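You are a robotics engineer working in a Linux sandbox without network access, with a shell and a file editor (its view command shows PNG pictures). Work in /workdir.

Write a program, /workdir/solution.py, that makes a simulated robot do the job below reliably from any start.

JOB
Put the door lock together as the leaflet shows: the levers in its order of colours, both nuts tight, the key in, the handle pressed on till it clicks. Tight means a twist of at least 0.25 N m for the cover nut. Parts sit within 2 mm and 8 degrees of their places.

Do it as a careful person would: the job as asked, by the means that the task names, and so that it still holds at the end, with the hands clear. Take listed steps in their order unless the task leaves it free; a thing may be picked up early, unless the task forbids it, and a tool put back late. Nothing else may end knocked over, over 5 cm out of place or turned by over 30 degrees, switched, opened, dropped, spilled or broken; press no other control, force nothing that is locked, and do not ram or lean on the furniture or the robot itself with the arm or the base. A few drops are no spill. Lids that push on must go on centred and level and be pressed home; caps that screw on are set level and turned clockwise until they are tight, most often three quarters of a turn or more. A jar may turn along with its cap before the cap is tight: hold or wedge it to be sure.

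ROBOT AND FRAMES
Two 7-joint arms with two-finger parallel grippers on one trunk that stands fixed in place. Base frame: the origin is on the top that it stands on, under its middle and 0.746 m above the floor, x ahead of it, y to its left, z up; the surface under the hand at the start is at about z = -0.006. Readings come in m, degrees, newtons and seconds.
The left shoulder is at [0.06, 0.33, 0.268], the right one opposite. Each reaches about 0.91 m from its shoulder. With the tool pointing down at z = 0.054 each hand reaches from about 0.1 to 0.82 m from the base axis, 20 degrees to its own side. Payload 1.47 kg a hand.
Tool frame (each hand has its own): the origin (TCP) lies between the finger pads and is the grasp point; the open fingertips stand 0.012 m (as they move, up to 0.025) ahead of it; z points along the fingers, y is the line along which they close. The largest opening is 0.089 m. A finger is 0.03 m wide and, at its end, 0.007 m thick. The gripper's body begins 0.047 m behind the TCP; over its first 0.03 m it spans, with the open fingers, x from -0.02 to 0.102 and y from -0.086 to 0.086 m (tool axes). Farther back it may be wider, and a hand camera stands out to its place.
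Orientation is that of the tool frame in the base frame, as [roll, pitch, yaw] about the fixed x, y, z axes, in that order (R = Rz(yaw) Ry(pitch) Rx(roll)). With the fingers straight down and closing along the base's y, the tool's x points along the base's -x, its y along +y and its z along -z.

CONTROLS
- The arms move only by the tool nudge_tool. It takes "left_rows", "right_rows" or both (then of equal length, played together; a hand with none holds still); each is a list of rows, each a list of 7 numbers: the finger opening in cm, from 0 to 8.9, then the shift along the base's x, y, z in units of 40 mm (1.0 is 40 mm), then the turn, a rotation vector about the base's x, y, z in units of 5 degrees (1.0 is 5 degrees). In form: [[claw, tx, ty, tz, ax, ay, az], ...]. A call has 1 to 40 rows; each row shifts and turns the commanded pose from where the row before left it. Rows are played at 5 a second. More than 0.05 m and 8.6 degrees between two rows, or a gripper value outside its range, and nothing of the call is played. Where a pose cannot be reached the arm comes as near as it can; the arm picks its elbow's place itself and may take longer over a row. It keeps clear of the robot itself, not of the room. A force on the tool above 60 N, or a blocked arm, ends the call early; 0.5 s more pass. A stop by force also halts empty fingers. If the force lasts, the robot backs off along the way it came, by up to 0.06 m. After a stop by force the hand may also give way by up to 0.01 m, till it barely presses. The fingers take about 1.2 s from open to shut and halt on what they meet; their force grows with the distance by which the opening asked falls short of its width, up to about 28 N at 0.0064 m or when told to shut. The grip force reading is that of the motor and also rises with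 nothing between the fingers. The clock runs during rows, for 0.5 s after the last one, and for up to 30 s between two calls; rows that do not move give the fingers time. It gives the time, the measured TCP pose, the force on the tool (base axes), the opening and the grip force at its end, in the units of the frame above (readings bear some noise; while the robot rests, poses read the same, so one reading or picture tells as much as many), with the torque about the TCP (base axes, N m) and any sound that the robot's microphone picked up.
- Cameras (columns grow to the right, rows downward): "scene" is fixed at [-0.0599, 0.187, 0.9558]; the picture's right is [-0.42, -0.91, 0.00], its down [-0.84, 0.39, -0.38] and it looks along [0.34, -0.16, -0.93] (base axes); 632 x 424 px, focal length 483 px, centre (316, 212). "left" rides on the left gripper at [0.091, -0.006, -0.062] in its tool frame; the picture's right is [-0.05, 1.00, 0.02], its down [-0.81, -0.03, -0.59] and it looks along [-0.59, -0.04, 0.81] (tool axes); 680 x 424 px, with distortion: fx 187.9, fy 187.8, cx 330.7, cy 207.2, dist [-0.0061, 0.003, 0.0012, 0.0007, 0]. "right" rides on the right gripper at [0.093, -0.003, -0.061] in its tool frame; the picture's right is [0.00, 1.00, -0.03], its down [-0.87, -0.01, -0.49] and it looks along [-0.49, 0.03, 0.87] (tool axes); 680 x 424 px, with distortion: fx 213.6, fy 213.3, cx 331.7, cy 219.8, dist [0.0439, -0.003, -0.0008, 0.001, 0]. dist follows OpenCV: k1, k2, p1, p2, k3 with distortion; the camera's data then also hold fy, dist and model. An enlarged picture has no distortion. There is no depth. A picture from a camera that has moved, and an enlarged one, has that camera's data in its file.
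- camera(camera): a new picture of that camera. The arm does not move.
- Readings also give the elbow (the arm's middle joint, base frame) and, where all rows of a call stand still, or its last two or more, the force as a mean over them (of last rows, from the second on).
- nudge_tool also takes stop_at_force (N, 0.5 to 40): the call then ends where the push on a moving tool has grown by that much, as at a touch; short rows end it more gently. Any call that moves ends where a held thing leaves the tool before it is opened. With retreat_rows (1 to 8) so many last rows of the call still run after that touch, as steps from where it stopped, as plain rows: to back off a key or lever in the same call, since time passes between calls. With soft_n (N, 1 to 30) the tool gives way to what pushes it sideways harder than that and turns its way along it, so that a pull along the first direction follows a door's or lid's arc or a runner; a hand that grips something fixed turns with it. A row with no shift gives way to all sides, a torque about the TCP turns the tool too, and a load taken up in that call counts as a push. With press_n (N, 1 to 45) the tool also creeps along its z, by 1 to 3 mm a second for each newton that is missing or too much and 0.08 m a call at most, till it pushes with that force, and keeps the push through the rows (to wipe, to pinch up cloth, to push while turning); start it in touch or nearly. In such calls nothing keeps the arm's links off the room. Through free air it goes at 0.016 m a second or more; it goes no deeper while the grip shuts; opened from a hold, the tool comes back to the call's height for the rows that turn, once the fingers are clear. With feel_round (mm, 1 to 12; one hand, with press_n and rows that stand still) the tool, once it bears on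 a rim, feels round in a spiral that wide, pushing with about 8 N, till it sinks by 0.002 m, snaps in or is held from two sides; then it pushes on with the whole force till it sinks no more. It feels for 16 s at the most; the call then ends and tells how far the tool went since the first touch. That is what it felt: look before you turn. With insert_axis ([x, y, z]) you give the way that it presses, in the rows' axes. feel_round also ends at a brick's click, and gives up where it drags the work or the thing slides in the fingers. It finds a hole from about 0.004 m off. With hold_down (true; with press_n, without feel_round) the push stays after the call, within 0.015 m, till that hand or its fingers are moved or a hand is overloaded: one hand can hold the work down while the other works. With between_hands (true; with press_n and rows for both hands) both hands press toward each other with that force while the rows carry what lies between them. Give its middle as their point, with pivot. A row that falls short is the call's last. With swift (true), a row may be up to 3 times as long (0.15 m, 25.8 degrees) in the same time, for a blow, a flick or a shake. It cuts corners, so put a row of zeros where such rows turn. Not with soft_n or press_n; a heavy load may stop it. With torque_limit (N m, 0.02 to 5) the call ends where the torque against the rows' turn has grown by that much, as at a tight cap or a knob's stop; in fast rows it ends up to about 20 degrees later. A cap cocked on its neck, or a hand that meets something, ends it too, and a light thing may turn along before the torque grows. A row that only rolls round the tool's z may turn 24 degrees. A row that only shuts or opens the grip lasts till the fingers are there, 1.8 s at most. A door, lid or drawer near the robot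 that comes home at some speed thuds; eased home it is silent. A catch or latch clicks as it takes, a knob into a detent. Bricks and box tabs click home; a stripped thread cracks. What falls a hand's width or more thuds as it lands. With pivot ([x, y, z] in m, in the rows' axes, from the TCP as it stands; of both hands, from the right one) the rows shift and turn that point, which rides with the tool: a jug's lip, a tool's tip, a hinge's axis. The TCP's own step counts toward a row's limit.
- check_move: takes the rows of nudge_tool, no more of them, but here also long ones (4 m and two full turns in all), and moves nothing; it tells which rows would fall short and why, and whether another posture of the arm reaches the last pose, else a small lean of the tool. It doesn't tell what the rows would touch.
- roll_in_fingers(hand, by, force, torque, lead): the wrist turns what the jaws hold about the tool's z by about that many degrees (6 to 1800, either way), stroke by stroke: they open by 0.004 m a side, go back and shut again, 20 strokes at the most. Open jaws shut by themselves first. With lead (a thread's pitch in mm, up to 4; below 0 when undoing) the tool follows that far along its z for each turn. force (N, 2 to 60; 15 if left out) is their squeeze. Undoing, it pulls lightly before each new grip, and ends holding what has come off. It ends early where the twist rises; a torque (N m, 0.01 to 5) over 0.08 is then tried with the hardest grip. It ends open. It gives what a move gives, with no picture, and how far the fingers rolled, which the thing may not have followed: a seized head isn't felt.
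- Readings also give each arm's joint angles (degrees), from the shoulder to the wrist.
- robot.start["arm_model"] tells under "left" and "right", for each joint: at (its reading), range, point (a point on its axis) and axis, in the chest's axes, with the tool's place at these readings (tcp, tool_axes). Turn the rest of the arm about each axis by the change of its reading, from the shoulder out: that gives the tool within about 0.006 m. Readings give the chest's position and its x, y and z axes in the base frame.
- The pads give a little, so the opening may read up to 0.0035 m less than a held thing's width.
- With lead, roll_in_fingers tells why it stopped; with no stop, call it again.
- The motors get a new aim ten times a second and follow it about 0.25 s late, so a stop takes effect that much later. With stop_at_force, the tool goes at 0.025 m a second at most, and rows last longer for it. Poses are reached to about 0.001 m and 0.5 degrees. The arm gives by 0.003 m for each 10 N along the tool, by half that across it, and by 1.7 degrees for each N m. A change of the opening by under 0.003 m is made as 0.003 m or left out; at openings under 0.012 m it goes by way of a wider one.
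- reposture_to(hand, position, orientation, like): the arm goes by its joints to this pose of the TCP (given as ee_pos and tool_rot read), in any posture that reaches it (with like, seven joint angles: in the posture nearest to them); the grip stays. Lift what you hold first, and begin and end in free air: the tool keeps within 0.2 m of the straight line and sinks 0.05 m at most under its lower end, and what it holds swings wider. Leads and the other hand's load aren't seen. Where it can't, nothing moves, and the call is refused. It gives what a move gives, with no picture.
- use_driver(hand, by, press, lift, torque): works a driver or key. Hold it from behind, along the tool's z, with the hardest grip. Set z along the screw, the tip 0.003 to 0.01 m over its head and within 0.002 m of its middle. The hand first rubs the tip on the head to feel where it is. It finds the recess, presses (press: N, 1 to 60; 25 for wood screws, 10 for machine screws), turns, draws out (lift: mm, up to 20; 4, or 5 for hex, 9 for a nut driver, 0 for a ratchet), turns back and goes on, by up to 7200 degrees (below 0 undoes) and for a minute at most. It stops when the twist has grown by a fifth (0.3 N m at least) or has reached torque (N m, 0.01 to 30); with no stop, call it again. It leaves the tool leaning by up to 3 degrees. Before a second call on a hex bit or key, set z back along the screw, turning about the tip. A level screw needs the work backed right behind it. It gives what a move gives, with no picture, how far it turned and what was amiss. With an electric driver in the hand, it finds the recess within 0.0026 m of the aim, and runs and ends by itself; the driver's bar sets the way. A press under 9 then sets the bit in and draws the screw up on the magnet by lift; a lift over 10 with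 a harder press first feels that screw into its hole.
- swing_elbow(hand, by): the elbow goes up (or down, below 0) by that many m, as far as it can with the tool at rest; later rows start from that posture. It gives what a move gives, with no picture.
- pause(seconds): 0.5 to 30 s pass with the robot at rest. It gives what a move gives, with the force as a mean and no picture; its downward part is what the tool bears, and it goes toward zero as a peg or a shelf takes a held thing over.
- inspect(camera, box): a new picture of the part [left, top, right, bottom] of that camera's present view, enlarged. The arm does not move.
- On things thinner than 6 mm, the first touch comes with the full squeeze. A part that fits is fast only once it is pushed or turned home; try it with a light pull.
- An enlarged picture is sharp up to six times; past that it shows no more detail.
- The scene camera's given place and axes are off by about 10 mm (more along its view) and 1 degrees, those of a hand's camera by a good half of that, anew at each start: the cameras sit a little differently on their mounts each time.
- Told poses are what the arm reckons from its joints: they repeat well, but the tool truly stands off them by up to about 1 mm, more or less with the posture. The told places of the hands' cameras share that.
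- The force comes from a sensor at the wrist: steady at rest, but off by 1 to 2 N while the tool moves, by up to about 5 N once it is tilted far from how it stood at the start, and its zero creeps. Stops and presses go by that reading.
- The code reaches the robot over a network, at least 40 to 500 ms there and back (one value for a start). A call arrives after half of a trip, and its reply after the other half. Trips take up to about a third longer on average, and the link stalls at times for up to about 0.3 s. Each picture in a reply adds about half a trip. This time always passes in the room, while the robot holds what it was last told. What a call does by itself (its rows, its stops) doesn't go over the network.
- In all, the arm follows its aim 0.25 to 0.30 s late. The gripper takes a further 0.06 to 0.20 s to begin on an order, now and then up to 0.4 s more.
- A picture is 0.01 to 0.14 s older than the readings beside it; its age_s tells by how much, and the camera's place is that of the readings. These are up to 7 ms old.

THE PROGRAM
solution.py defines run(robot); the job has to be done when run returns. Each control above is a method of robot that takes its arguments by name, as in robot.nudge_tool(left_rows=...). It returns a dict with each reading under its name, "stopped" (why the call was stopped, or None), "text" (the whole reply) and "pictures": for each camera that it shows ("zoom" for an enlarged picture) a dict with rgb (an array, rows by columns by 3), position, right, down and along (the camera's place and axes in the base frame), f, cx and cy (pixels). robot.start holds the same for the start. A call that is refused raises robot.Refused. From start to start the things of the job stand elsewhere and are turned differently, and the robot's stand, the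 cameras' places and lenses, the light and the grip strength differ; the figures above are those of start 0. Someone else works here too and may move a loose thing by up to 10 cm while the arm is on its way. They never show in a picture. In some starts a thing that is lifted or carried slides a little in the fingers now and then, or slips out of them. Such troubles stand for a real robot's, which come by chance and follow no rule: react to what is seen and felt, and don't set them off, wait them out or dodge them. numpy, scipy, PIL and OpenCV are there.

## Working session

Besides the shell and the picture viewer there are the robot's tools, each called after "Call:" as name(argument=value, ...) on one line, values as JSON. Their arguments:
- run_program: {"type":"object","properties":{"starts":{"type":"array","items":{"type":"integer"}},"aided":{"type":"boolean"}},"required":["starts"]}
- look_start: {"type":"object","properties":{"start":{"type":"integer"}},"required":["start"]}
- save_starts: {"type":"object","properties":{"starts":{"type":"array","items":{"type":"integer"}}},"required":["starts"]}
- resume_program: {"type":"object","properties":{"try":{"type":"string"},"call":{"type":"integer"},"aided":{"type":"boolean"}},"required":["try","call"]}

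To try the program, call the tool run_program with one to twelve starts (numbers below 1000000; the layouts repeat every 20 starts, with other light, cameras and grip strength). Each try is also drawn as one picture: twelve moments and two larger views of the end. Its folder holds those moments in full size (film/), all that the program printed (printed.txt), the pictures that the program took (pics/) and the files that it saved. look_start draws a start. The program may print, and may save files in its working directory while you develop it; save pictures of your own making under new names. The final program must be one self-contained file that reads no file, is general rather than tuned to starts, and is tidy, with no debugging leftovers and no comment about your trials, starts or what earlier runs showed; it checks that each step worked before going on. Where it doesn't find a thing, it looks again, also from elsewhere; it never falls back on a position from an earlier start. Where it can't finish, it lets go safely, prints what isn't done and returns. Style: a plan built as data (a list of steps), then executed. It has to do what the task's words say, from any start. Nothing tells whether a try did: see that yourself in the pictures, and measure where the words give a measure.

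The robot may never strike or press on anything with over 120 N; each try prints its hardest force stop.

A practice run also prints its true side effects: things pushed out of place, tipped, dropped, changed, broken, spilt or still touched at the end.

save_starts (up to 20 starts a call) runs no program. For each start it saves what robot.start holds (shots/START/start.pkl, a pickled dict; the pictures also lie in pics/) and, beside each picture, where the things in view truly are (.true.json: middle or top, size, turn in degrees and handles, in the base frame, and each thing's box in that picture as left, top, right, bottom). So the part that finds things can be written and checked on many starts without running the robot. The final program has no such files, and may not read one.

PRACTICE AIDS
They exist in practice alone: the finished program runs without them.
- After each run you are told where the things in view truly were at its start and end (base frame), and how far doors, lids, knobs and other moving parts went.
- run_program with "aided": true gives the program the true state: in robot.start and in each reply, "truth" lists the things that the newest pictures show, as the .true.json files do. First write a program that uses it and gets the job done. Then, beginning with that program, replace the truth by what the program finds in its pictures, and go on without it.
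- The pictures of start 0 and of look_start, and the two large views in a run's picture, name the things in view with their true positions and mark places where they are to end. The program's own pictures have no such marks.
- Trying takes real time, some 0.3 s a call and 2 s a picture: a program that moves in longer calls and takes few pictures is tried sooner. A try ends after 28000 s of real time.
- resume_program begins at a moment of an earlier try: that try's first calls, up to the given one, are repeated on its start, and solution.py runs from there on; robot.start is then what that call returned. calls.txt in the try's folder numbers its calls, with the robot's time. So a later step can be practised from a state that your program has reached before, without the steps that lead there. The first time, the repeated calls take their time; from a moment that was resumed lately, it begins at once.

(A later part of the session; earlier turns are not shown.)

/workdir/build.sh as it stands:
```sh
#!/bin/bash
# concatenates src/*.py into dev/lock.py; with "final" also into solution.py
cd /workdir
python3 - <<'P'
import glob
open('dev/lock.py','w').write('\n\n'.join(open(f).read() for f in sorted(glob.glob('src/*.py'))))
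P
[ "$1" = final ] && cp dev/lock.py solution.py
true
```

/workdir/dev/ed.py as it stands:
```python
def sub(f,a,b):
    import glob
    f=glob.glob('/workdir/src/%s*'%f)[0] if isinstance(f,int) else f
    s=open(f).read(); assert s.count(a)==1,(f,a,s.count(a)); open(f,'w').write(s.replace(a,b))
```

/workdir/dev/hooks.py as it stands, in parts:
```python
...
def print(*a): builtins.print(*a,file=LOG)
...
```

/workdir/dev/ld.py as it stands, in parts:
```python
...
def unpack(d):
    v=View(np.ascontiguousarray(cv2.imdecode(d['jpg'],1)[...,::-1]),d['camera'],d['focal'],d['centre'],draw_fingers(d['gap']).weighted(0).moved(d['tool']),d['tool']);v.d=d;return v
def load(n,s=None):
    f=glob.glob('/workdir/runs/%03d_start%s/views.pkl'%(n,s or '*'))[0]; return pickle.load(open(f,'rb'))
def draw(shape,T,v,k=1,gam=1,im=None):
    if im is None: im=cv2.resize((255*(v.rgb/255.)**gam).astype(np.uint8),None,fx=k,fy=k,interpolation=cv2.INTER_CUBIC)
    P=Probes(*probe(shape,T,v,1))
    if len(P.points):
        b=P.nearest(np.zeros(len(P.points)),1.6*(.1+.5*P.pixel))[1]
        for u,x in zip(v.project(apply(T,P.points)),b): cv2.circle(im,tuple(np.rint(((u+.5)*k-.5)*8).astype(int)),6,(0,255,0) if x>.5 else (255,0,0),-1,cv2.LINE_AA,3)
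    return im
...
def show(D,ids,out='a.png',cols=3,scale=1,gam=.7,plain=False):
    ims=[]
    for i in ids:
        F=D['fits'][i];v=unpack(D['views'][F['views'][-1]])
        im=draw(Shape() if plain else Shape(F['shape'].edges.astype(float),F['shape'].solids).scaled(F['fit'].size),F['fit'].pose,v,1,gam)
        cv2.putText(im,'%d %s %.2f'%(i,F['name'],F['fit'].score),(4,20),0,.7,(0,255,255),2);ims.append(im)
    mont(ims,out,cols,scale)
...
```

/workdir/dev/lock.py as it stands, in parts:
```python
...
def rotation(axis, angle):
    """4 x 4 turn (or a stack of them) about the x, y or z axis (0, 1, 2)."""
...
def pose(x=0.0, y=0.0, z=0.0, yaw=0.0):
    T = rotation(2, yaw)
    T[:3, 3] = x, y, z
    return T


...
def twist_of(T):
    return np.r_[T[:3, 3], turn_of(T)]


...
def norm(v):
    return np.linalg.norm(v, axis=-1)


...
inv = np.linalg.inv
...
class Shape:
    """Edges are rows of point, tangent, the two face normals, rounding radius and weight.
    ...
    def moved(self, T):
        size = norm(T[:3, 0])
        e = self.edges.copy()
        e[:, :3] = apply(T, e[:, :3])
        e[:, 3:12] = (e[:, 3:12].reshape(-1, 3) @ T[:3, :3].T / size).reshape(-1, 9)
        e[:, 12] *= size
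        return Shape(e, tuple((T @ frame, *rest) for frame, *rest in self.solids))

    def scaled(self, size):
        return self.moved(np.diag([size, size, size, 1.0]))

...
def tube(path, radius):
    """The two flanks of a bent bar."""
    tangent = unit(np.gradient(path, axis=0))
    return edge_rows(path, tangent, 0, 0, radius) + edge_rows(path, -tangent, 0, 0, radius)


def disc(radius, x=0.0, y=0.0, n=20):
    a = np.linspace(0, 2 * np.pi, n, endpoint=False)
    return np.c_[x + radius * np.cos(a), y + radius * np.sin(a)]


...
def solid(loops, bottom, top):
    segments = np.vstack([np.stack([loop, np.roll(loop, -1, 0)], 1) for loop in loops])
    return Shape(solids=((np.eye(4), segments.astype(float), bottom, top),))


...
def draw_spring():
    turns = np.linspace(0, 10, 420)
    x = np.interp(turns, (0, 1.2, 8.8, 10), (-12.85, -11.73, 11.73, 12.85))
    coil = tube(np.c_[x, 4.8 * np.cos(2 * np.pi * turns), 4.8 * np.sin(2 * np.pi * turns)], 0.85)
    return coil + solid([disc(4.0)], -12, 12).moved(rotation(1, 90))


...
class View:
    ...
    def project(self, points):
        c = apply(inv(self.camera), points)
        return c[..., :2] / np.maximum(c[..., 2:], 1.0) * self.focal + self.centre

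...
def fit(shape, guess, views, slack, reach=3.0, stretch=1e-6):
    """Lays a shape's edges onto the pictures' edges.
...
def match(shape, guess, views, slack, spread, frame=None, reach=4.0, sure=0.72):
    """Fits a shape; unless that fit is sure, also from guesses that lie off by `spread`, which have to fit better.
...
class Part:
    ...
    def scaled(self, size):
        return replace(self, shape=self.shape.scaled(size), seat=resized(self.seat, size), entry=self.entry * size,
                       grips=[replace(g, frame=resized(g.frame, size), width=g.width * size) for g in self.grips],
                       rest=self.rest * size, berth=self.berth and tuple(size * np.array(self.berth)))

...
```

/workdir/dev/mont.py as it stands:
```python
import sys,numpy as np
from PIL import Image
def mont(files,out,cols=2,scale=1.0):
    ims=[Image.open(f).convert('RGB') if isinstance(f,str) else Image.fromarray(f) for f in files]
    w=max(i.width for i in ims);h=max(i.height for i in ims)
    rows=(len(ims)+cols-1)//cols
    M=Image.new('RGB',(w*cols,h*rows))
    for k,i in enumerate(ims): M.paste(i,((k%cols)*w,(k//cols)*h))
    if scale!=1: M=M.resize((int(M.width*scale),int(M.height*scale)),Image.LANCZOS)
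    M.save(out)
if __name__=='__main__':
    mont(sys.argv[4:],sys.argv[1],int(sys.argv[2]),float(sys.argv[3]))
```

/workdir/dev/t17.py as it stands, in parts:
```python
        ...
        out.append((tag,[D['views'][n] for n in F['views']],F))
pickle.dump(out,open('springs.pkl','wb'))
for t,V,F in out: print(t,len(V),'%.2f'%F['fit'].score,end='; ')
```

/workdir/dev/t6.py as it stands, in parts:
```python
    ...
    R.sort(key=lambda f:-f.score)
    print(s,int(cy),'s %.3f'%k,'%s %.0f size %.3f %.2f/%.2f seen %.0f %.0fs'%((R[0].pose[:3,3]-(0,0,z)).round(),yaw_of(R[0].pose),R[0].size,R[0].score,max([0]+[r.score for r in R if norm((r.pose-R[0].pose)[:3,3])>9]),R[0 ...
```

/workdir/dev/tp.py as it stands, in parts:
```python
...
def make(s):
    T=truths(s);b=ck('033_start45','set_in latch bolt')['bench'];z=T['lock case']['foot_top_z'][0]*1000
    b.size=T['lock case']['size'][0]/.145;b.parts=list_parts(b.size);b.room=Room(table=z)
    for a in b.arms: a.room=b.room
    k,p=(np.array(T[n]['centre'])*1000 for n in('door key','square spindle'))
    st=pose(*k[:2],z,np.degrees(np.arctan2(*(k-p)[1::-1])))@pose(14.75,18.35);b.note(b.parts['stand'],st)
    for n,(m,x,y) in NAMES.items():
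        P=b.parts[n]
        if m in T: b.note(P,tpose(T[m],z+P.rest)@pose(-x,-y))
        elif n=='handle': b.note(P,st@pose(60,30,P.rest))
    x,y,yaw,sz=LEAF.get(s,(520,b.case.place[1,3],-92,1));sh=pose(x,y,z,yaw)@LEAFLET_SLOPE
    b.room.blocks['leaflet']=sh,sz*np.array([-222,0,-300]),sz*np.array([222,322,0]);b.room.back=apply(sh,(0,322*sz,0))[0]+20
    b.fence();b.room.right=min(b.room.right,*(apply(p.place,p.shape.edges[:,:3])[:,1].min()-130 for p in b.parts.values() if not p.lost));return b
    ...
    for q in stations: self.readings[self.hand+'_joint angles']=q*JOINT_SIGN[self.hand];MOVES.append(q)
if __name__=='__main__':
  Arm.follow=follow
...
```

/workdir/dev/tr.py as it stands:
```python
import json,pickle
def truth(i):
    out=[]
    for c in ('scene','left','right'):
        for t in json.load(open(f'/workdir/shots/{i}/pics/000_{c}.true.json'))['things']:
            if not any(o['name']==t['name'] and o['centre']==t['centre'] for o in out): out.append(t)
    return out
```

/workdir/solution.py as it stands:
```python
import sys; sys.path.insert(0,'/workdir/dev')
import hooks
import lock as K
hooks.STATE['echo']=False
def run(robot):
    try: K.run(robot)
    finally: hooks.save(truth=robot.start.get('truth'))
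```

View /workdir/dev/a.png

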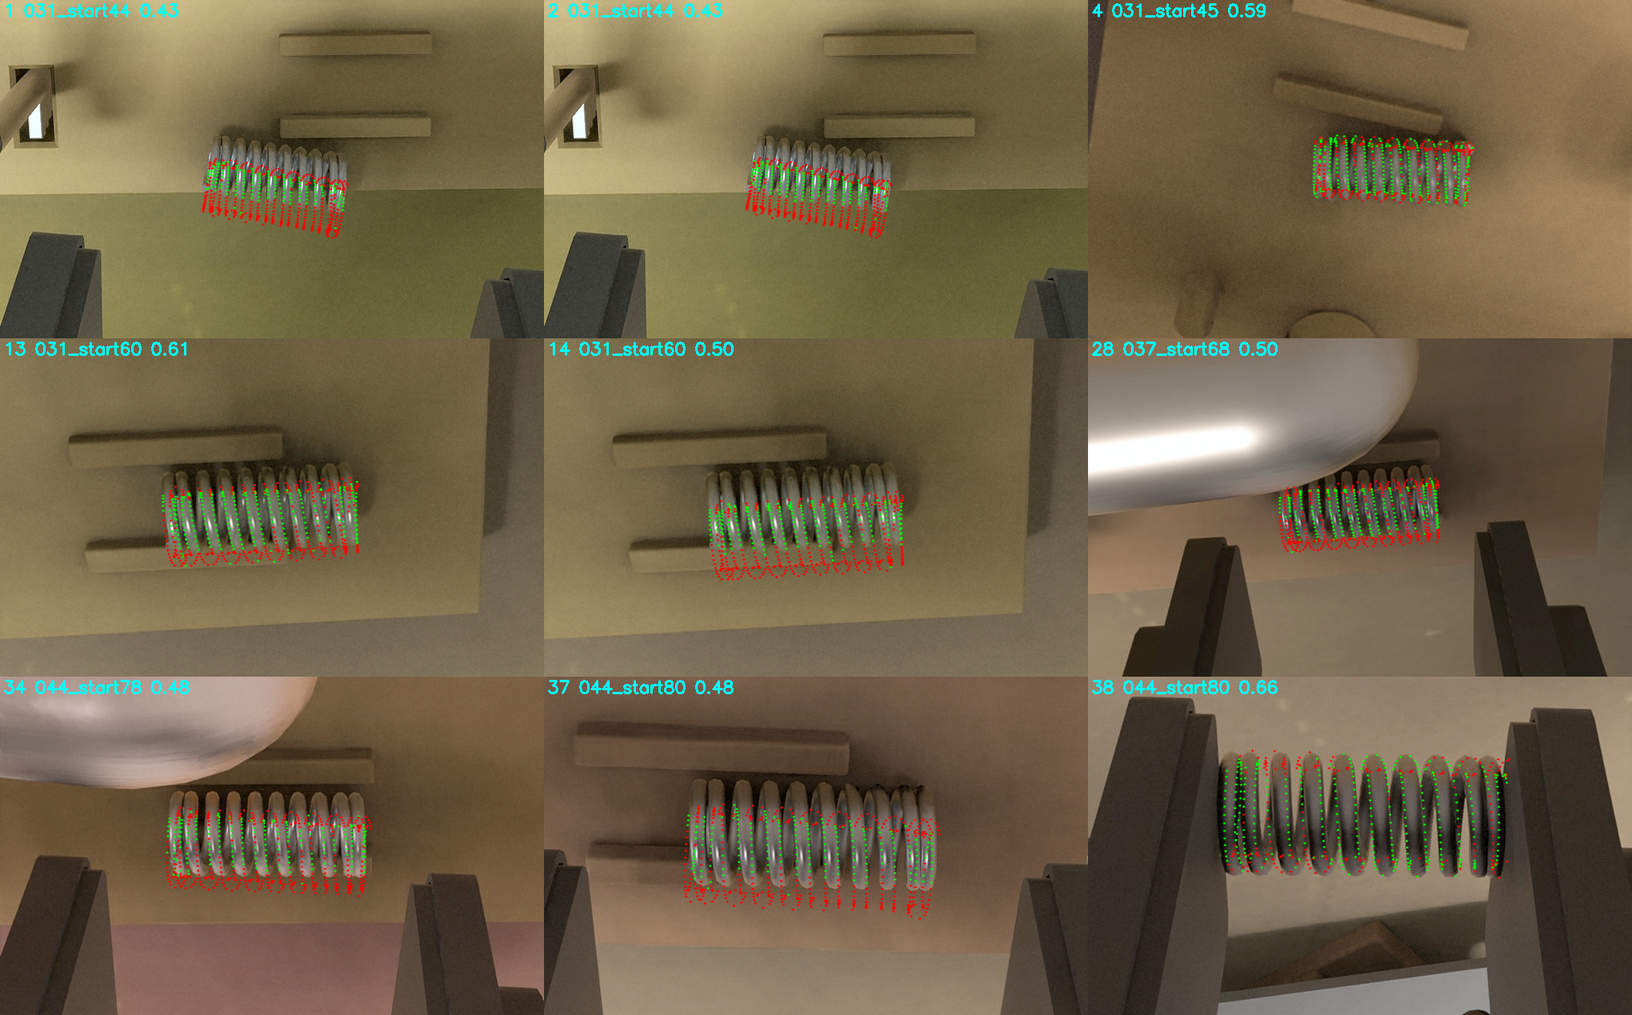

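```bash
cd /workdir/dev && export OMP_NUM_THREADS=1 && cat mfit.py | head -50; sed -n 1,66p ../src/30_shapes.py; cat > t18.py <<'E'
from ld import *
S=pickle.load(open('springs.pkl','rb'));ims=[]
for i in (37,38,34,35,20,42):
    t,V,F=S[i];v=unpack(V[-1]);T=F['fit'].pose
    c=v.project(T[:3,3]);k=26/(v.focal/norm(T[:3,3]-v.camera[:3,3]))
    im=cv2.warpAffine(np.uint8(255*(v.rgb/255)**.6),np.array([[k,0,450-k*c[0]],[0,k,260-k*c[1]]]),(900,460),flags=cv2.INTER_CUBIC)
    cv2.putText(im,'%d %s'%(i,t),(4,20),0,.7,(0,255,255),2);ims.append(im)
mont(ims[:4],'a.png',2,.9)
E
python t18.py
```

```text
from meas import *
import re
MOUNT=np.load('m11.npy')@twist(X)
def tip(gap): return 12+np.sqrt(55**2-(35.465-(88.8-gap)/2)**2)-42.04
def view(i,screens=True):
    p=L[i];v=View(p['rgb'],p['T'],p['f'],np.array([p['cx']-.5,p['cy']-.5]),Shape(),p['T']@inv(MOUNT))
    g=p['gap']*1000
    if screens: v.screens=(solid([rectangle(-18,18,g/2-1,g/2+18)],-60,tip(g)+1)+solid([rectangle(-18,18,-g/2-18,-g/2+1)],-60,tip(g)+1)).moved(p['T']@inv(MOUNT))
    return v
def draw(shape,T,v,k=1,gam=1):
    im=cv2.resize((255*(v.rgb/255.)**gam).astype(np.uint8),None,fx=k,fy=k,interpolation=cv2.INTER_CUBIC)
    P=Probes(*probe(shape,T,v,1))
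    if len(P.points):
        b=P.nearest(np.zeros(len(P.points)),1.6*(.1+.5*P.pixel))[1]
        for u,x in zip(v.project(apply(T,P.points)),b): cv2.circle(im,tuple(np.rint(((u+.5)*k-.5)*8).astype(int)),6,(0,255,0) if x>.5 else (255,0,0),-1,cv2.LINE_AA,3)
    return im
def mfit(expr,par,T,ids,sig=1.0,free=(2,2,.05,.01,.01,2),pv=.25,views=None,rs=(2,1.5,1,.7,.5,.3,.2,.1,.05,.05),fixed=''):
    par=dict((k,float(v)) for k,v in re.findall(r'(\w+)=([-\d.]+)',par)); names=[n for n in par if n not in fixed.split()]; p0=np.array([par[n] for n in names])
    V=views or [view(i) for i in ids]; mk=lambda p:eval('('+expr+')',globals()|par|dict(zip(names,p)))
    p=p0.copy(); 
    if views is None: T=fit(mk(p),T,V,free,3).pose
    D=np.zeros((len(V),3)); n=len(p); C0=[v.camera.copy() for v in V]; tot=np.zeros(6)
    for r in rs:
        S=mk(p); dS=[mk(p+1e-5*e) for e in np.eye(n)]; H=np.zeros((n+6+3*len(V),)*2); g=np.zeros(len(H)); sc=[]
        for k,v in enumerate(V):
            v.camera=pose(*(-T[:3,:3]@D[k]))@C0[k]
            P=Probes(*probe(S,T,v,max(r*1.5,1),10**6))
            if not len(P.points): continue
            eye=apply(inv(T),v.camera[:3,3]); a=Shape(S.edges).outline(eye)[0]
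            from scipy.spatial import cKDTree
            ix=cKDTree(a).query(P.points)[1]
            J=np.zeros((len(ix),len(H)))
            for j,s in enumerate(dS):
                b=Shape(s.edges).outline(eye)[0]
                if len(b)==len(a): J[:,j]=((b-a)[ix]*P.normals).sum(1)/1e-5
            J[:,n:n+6]=np.c_[P.normals,np.radians(np.cross(P.points,P.normals))]; J[:,n+6+3*k:n+9+3*k]=P.normals
            sp=.1+.5*P.pixel+r/2; o,b=P.nearest(np.zeros(len(ix)),sp); w=b*P.weights/sp**2/3
            H+=J.T@(J*w[:,None]); g+=J.T@(w*o); sc.append(P.nearest(np.zeros(len(ix)),1.6*(.1+.5*P.pixel))[1]@P.weights/P.weights.sum())
        s=np.r_[np.full(n,sig),free,np.full(D.size,pv)]
        x=np.linalg.solve(H+np.diag(s**-2),g-np.r_[p-p0,tot,D.ravel()]/s**2)
        p+=x[:n];T=T@twist(x[n:n+6]);tot+=x[n:n+6];D+=x[n+6:].reshape(-1,3)
    print(' '.join('%s=%.2f'%z for z in zip(names,p)));print(' scores',np.round(sc,2),'view shift rms',D.std(0),'pose',T[:3,3],turn_of(T))
    return mk(p),T,V
def crop(im,S,T,v,k,w=480,h=400):
    uv=v.project(apply(T,S.edges[:,:3]))*k;c=(uv.min(0)+uv.max(0))/2
    x=int(np.clip(c[0]-w/2,0,im.shape[1]-w));y=int(np.clip(c[1]-h/2,0,im.shape[0]-h));return im[y:y+h,x:x+w]
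# ---------------------------------------------------------------- drawings of things

EDGE_SPACING = 1.0


@dataclass
class Shape:
    """Edges are rows of point, tangent, the two face normals, rounding radius and weight.

    Solids are upright prisms (frame, outline segments, bottom, top) that hide what lies behind them.
    """
    edges: np.ndarray = field(default_factory=lambda: np.zeros((0, 14)))
    solids: tuple = ()

    def __add__(self, other):
        return Shape(np.vstack([self.edges, other.edges]), self.solids + other.solids)

    def moved(self, T):
        size = norm(T[:3, 0])
        e = self.edges.copy()
        e[:, :3] = apply(T, e[:, :3])
        e[:, 3:12] = (e[:, 3:12].reshape(-1, 3) @ T[:3, :3].T / size).reshape(-1, 9)
        e[:, 12] *= size
        return Shape(e, tuple((T @ frame, *rest) for frame, *rest in self.solids))

    def scaled(self, size):
        return self.moved(np.diag([size, size, size, 1.0]))

    def weighted(self, weight):
        return Shape(self.edges * np.r_[np.ones(13), weight] if weight else self.edges[:0], self.solids)

    @property
    def middle(self):
        return (self.edges[:, :3].min(0) + self.edges[:, :3].max(0)) / 2

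    def sample(self, count):
        return self.edges[np.linspace(0, len(self.edges) - 1, count).astype(int), :3]

    def surface(self):
        """Points on the edges and round the bars."""
        p, t, r = self.edges[:, :3], self.edges[:, 3:6], self.edges[:, 12:13]
        u = unit(np.cross(t, (0.01, 0.02, 1)))
        bars = r[:, 0] > 2
        rings = [p + r * (c * u + s * np.cross(t, u)) for c, s in disc(1, n=8)]
        return np.vstack([p + r * unit(self.edges[:, 6:9] + self.edges[:, 9:12])] + [ring[bars][::3] for ring in rings])

    def hides(self, points, eye, skip=0.5):
        """Which points have a solid between them and the eye, not counting the first `skip` mm."""
        hidden = np.zeros(len(points), bool)
        start = (skip / norm(eye - points))[:, None]
        for frame, segments, bottom, top in self.solids:
            p = apply(inv(frame), points)
            d = apply(inv(frame), eye) - p + 1e-9
            corners = np.c_[[segments.min((0, 1)), segments.max((0, 1))], [bottom, top]]
            spans = np.sort((corners[:, None] - p) / d, axis=0)
            near = ~hidden & (np.maximum(spans[0].max(1), start[:, 0]) <= np.minimum(spans[1].min(1), 1))
            p, d, t0 = p[near], d[near], start[near]
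            a, e = segments[:, 0], segments[:, 1] - segments[:, 0]
            wx, wy = a[:, 0] - p[:, :1], a[:, 1] - p[:, 1:2]
            det = d[:, :1] * e[:, 1] - d[:, 1:2] * e[:, 0] + 1e-12
            t, u = (wx * e[:, 1] - wy * e[:, 0]) / det, (wx * d[:, 1:2] - wy * d[:, :1]) / det
            crosses = (u >= 0) & (u < 1)
            enter, leave = np.maximum(spans[0][near, 2:], t0), spans[1][near, 2:]
            hidden[near] = (crosses & (t > enter) & (t < leave)).any(1) | ((crosses & (t > enter)).sum(1) % 2 == 1)
        return hidden
```

View /workdir/dev/a.png

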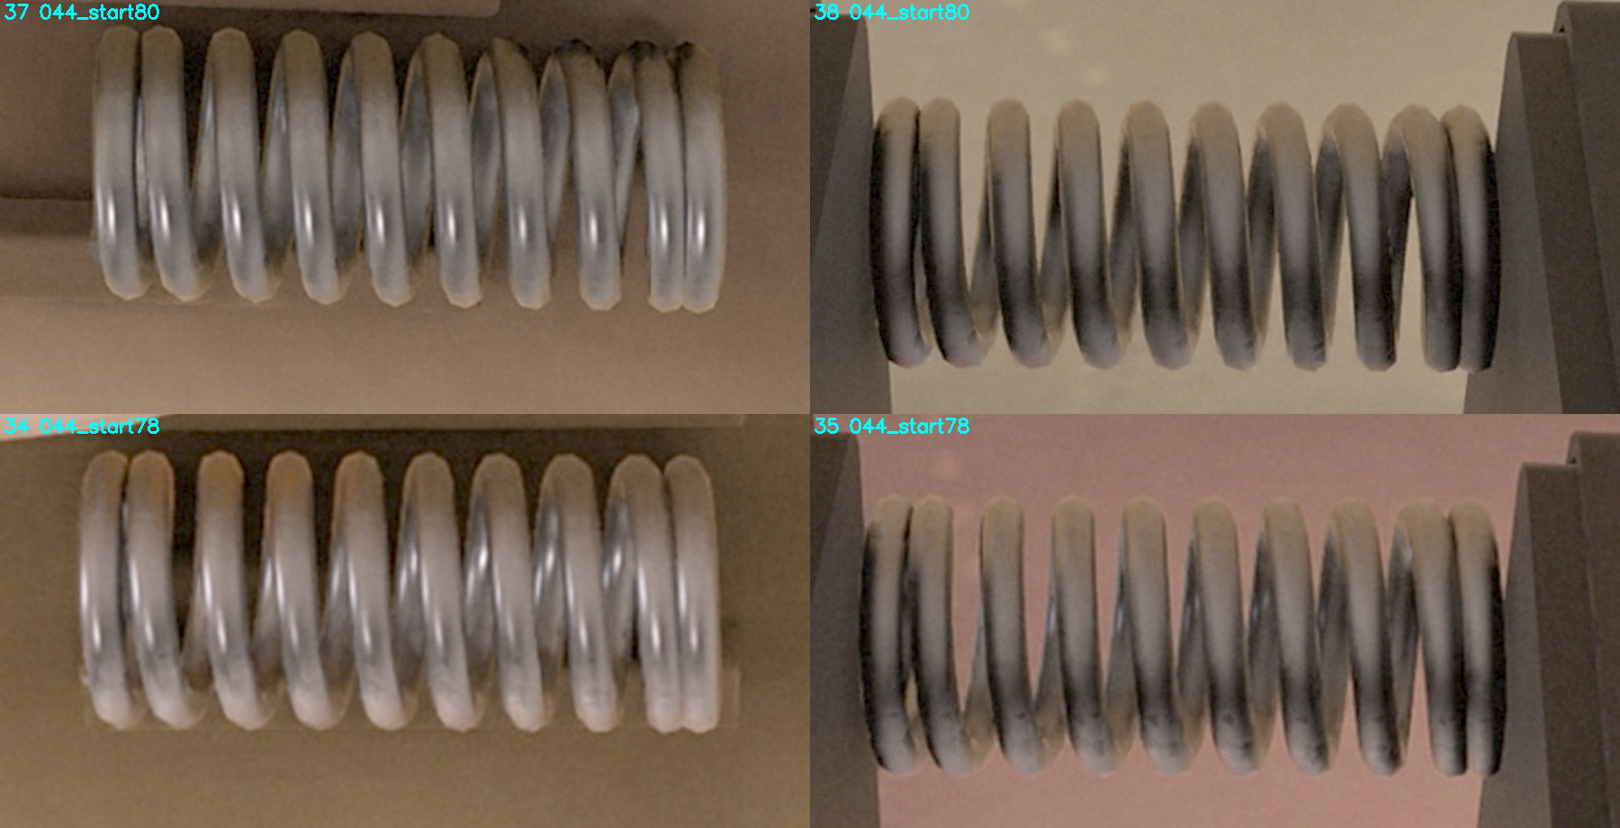

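```bash
cd /workdir/dev && export OMP_NUM_THREADS=1 && cat > t19.py <<'E'
from ld import *
from scipy.optimize import minimize
S=pickle.load(open('springs.pkl','rb'))
def spring(e=1.2,a=12.85,b=11.73,R=4.8,r=.85,core=4.0):
    turns = np.linspace(0, 10, 420)
    x = np.interp(turns, (0, e, 10-e, 10), (-a, -b, b, a))
    return tube(np.c_[x, R * np.cos(2 * np.pi * turns), R * np.sin(2 * np.pi * turns)], r)+solid([disc(core)], -12, 12).moved(rotation(1, 90))
def size_of(F): return F['shape'].edges[:,0].max()/12.85
if __name__=='__main__':
  ims=[];R={}
  for i in (37,38,34,35,13,4,1,28,42):
    t,V,F=S[i];V=[unpack(v) for v in V];T=F['fit'].pose;s=size_of(F);o=[]
    for roll in range(0,360,45):
        sh=spring().scaled(s).moved(rotation(0,roll))
        fs=[fit(sh,T@pose(0,y,0),V,(2.5,.5,.05,.01,.4,2.5),3,.02) for y in np.arange(-6,6.1,1.5)]
        o.append((max(fs,key=lambda f:f.score),sh,roll))
    f,sh,roll=max(o,key=lambda a:a[0].score);R[i]=(f,roll)
    print(i,t,'s %.3f'%s,np.array([a[0].score for a in o]),roll,'size %.3f'%f.size,twist_of(inv(T)@f.pose),flush=True)
    im=draw(sh.scaled(f.size),f.pose,V[-1],1,.7);cv2.putText(im,'%d %s %.2f'%(i,t,f.score),(4,20),0,.7,(0,255,255),2);ims.append(im)
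  mont(ims,'a.png',3,.8);pickle.dump(R,open('sp2.pkl','wb'))
E
python t19.py
```

```text
37 044_start80 s 0.981 [0.67 0.66 0.7  0.73 0.73 0.73 0.74 0.69] 270 size 0.965 [ 0.4   3.17 -0.   -0.    0.04  1.49]
38 044_start80 s 0.981 [0.68 0.71 0.7  0.77 0.71 0.73 0.76 0.68] 135 size 0.962 [-1.76  0.08 -0.   -0.   -0.06 -0.88]
34 044_start78 s 0.997 [0.62 0.62 0.64 0.64 0.64 0.68 0.69 0.65] 270 size 0.961 [ 0.3   2.97 -0.   -0.    0.    1.43]
35 044_start78 s 0.997 [0.65 0.69 0.69 0.73 0.68 0.74 0.73 0.68] 225 size 0.964 [-0.99  0.04 -0.    0.    0.02  0.57]
13 031_start60 s 0.984 [0.65 0.64 0.67 0.68 0.68 0.68 0.7  0.65] 270 size 0.971 [ 0.37  1.66 -0.   -0.    0.11 -0.91]
4 031_start45 s 0.982 [0.63 0.62 0.62 0.6  0.61 0.6  0.62 0.6 ] 0 size 0.984 [-0.06  0.04 -0.   -0.    0.04  1.38]
1 031_start44 s 1.019 [0.69 0.67 0.64 0.69 0.66 0.67 0.69 0.67] 0 size 0.973 [-0.73  4.54 -0.    0.   -0.    2.02]
28 037_start68 s 1.030 [0.59 0.59 0.63 0.63 0.64 0.67 0.67 0.59] 225 size 0.971 [ 0.17  1.57 -0.    0.   -0.1   0.94]
42 044_start95 s 0.988 [0.58 0.57 0.58 0.6  0.6  0.59 0.59 0.57] 135 size 0.961 [-0.25 -0.52  0.02  0.    0.02 -0.12]
```

View /workdir/dev/a.png

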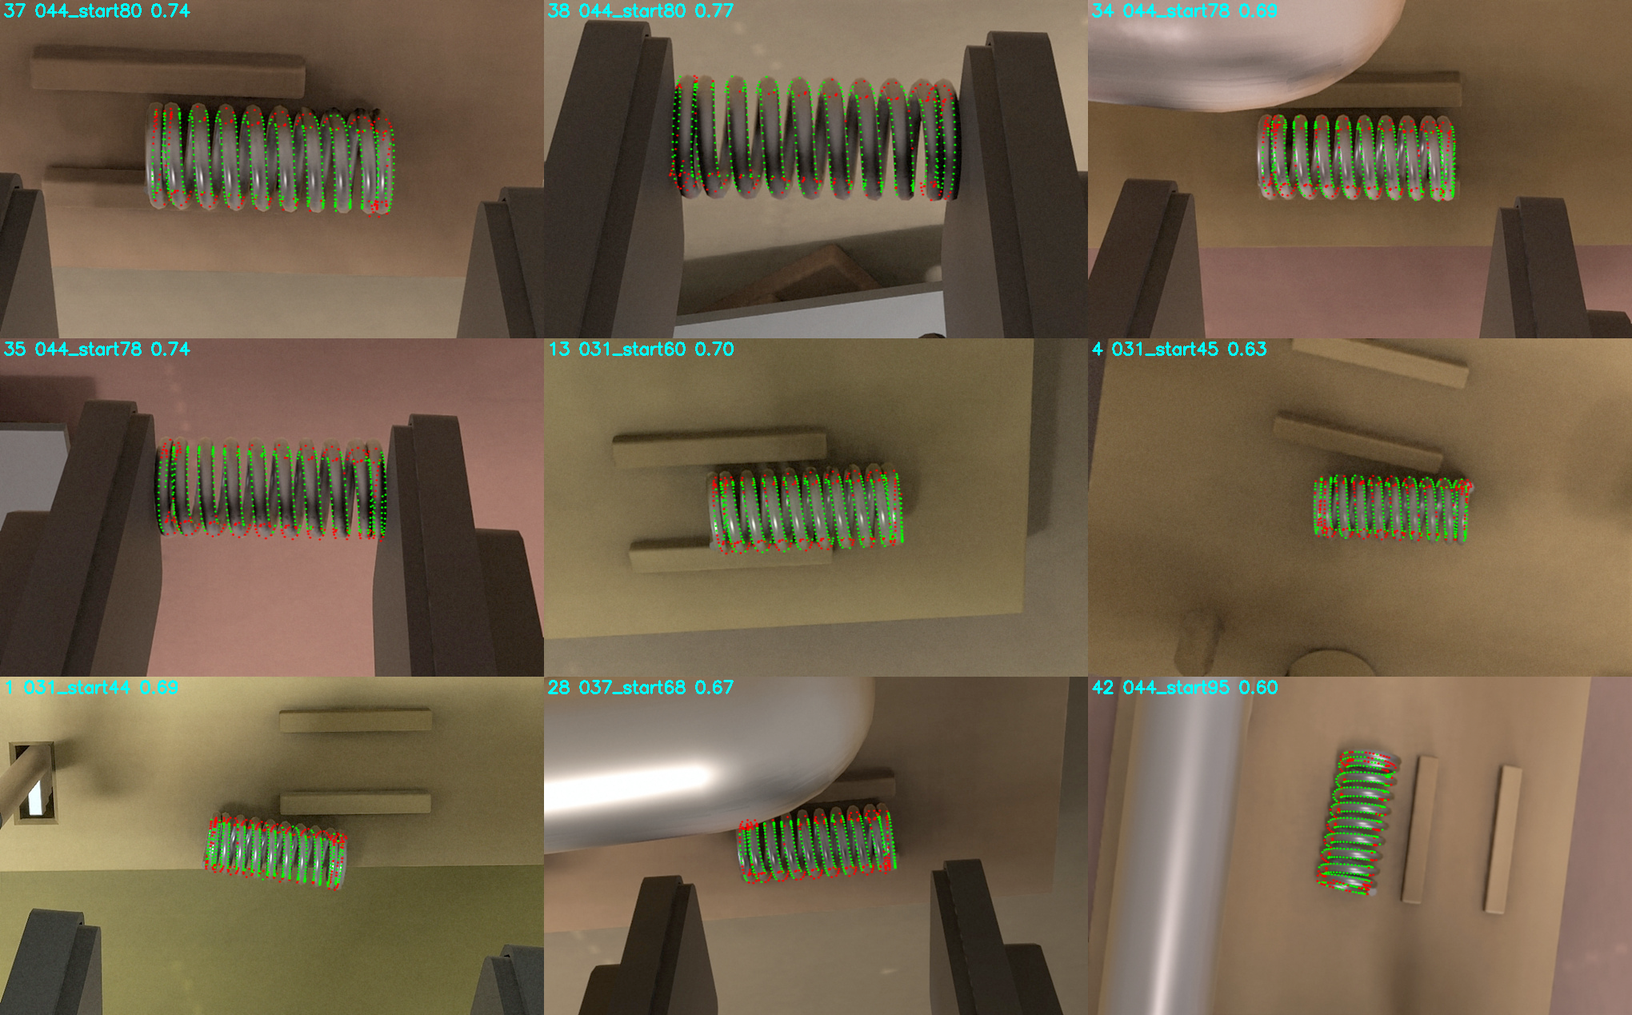

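```bash
cd /workdir/dev && export OMP_NUM_THREADS=1 && cat > t20.py <<'E'
from t19 import *
R=pickle.load(open('sp2.pkl','rb'));ids=(37,38,34,35,13,1);VV={i:[unpack(v) for v in S[i][1]] for i in ids}
def sc(p):
    e,pitch,a,RR,r,core=p;o=[]
    for i in ids:
        f,roll=R[i];sh=spring(e,a,pitch*(5-e),RR,r,core).scaled(size_of(S[i][2]))
        o.append(max((fit(sh.moved(rotation(0,roll+d)),f.pose@pose(x),VV[i],(1,1,.05,.01,.4,2),1.5) for d in (-45,0,45,90) for x in (d/360*3,)),key=lambda f:f.score).score)
    return np.mean(o)
p=np.array([1.2,2.98,12.4,4.63,.82,3.9]);best=sc(p);print(best)
for it in range(2):
  for k,d in enumerate((.15,.02,.15,.1,.04,.3)):
    for sgn in (1,-1):
        while True:
            q=p.copy();q[k]+=sgn*d/(1+it);s=sc(q)
            if s>best+.001: p,best=q,s
            else: break
  print(p,best,flush=True)
E
timeout 550 python t20.py
```

```text
0.7332943916767037
[ 1.2   2.96 12.25  4.43  0.78  6.6 ] 0.8237933412686241
[ 1.27  2.96 12.03  4.43  0.78  6.75] 0.8417357728695306
```

```bash
cd /workdir/dev && export OMP_NUM_THREADS=1 && python - <<'E'
from ed import sub
sub(35,"(-12.85, -11.73, 11.73, 12.85)","(-12.3, -11.26, 11.26, 12.3)")
sub(35,"4.8 * np.sin(2 * np.pi * turns)], 0.85)","4.8 * np.sin(2 * np.pi * turns)], 0.8)")
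E
cd ..; ./build.sh; cd dev; cat > t20.py <<'E'
from t19 import *
ims=[]
for i,(t,V,F) in enumerate(S):
    if '037_start61' in t or '033_start45' in t: continue
    V=[unpack(v) for v in V];s=size_of(F);a,k=F['args'];o=[]
    for roll in (0,250):
        sh=Shape(draw_spring().moved(rotation(0,roll)).scaled(s).edges,F['shape'].solids);f=match(sh,F['guess'],V,*a,**k);o.append(f)
    print(i,t[4:],len(V),'%.2f'%F['fit'].score,*('%.2f %s'%(f.score,twist_of(inv(F['fit'].pose)@f.pose)[[0,1,5]].round(1)) for f in o),flush=True)
    if i in(0,1,12,13,27,28,33,34,36,37,42,43):
        im=draw(sh,f.pose,V[-1],1,.7);c=V[-1].project(f.pose[:3,3]).astype(int);im=cv2.getRectSubPix(im,(400,300),tuple(c.astype(float)));cv2.putText(im,'%d %.2f'%(i,f.score),(4,20),0,.7,(0,255,255),2);ims.append(im)
mont(ims,'a.png',4,1)
E
timeout 550 python t20.py
```

```text
Traceback (most recent call last):
  File "/workdir/dev/t20.py", line 7, in <module>
    sh=Shape(draw_spring().moved(rotation(0,roll)).scaled(s).edges,F['shape'].solids);f=match(sh,F['guess'],V,*a,**k);o.append(f)
                                                                                        ~~~~~^^^^^^^^^^^^^^^^^^^^^^^^
  File "/workdir/dev/lock.py", line 633, in match
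    starts = itertools.product(*({-off, 0, off} for off in spread))
                                                           ^^^^^^
TypeError: 'int' object is not iterable
```

View /workdir/dev/a.png

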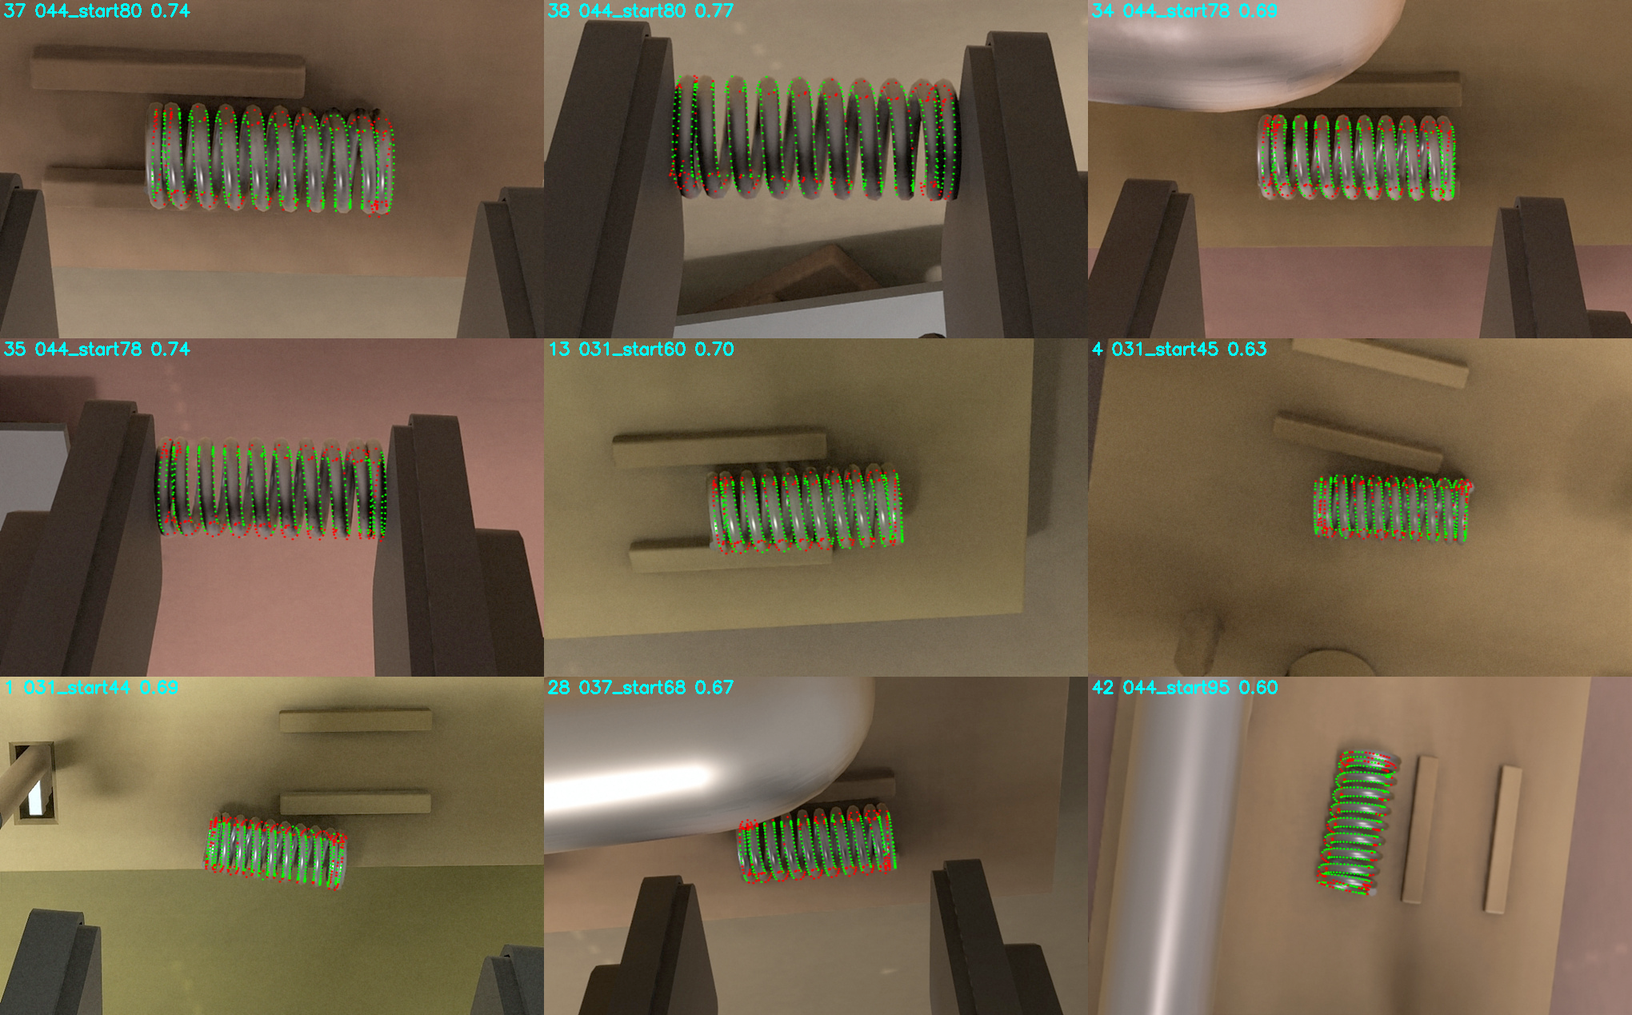

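```bash
cd /workdir/dev && export OMP_NUM_THREADS=1 && sed -i "s/if '037_start61' in t/if '031_' in t or '037_start61' in t/" t20.py && timeout 550 python t20.py
```

```text
18 start48 1 0.52 0.64 [-4.5 -1.  -0.1] 0.64 [-5.4 -1.1  0.2]
19 start48 1 0.63 0.73 [0.1 0.9 0.4] 0.68 [2.2 0.9 0.4]
20 start48 1 0.69 0.71 [ 0.3  2.  -0.2] 0.68 [-0.6  1.4 -0.4]
24 start62 1 0.59 0.68 [ 0.1 -0.1  1.4] 0.72 [-0.8 -0.1  1. ]
25 start62 1 0.61 0.71 [0.1 0.6 1.4] 0.77 [-0.8  0.5  0.9]
26 start62 1 0.65 0.70 [ 2.9  0.3 -0.1] 0.75 [1.9 0.6 0.2]
27 start68 1 0.46 0.60 [-1.8  1.2  1.1] 0.64 [0.3 1.3 1. ]
28 start68 1 0.50 0.61 [ 1.1  3.  -1. ] 0.66 [0.3 2.8 0.3]
29 start68 1 0.63 0.69 [ 0.2 -0.   0. ] 0.73 [-0.8  0.3  0.6]
30 start61 1 0.55 0.69 [ 0.2 -0.2  1.9] 0.67 [-0.8 -0.1  1.4]
31 start61 1 0.59 0.71 [0.2 0.9 2. ] 0.69 [-0.7  0.6  2. ]
32 start61 1 0.61 0.72 [-0.   2.1 -0.1] 0.70 [-0.8  1.2  0.4]
33 start78 1 0.50 0.61 [-0.3  0.8  1.1] 0.67 [0.1 2.4 1.4]
34 start78 1 0.48 0.67 [-1.8  2.7  2.1] 0.71 [0.3 2.5 2. ]
35 start78 1 0.64 0.71 [-2.9  0.8  0.5] 0.76 [-0.9  0.9  0.2]
36 start80 1 0.55 0.67 [-0.4  1.7 -1.2] 0.70 [ 0.2  1.8 -0.8]
37 start80 1 0.48 0.70 [1.2 3.1 3.1] 0.76 [0.3 3.2 3.2]
38 start80 1 0.66 0.69 [ 0.2 -0.1  0.2] 0.77 [-0.8 -0.4  0.2]
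39 start88 1 0.50 0.60 [1.2 1.5 1. ] 0.63 [0.3 1.3 0.5]
40 start88 1 0.54 0.72 [-0.   2.5  2.2] 0.69 [-1.   2.2  2. ]
41 start88 1 0.61 0.67 [-0.1  2.1  0.8] 0.68 [-0.9  1.5  0.7]
42 start95 3 0.47 0.56 [-1.3 -0.8 -0.6] 0.63 [ 0.6 -0.9 -1. ]
43 start95 3 0.48 0.57 [ 0.1 -0.2  1.4] 0.60 [-0.8 -0.1  1.5]
44 start95 3 0.52 0.52 [ 0.3 -4.6 -1.9] 0.55 [-0.4 -5.7 -0.3]
45 start95 1 0.49 0.51 [2.6 2.5 1.3] 0.51 [-1.1  2.   1.3]
46 start95 1 0.44 0.44 [-4.4 -0.9  1.5] 0.42 [-0.9  0.5  1.2]
47 start95 1 0.43 0.45 [-0.   0.4  0.5] 0.51 [-5.7  5.4  0.4]
```

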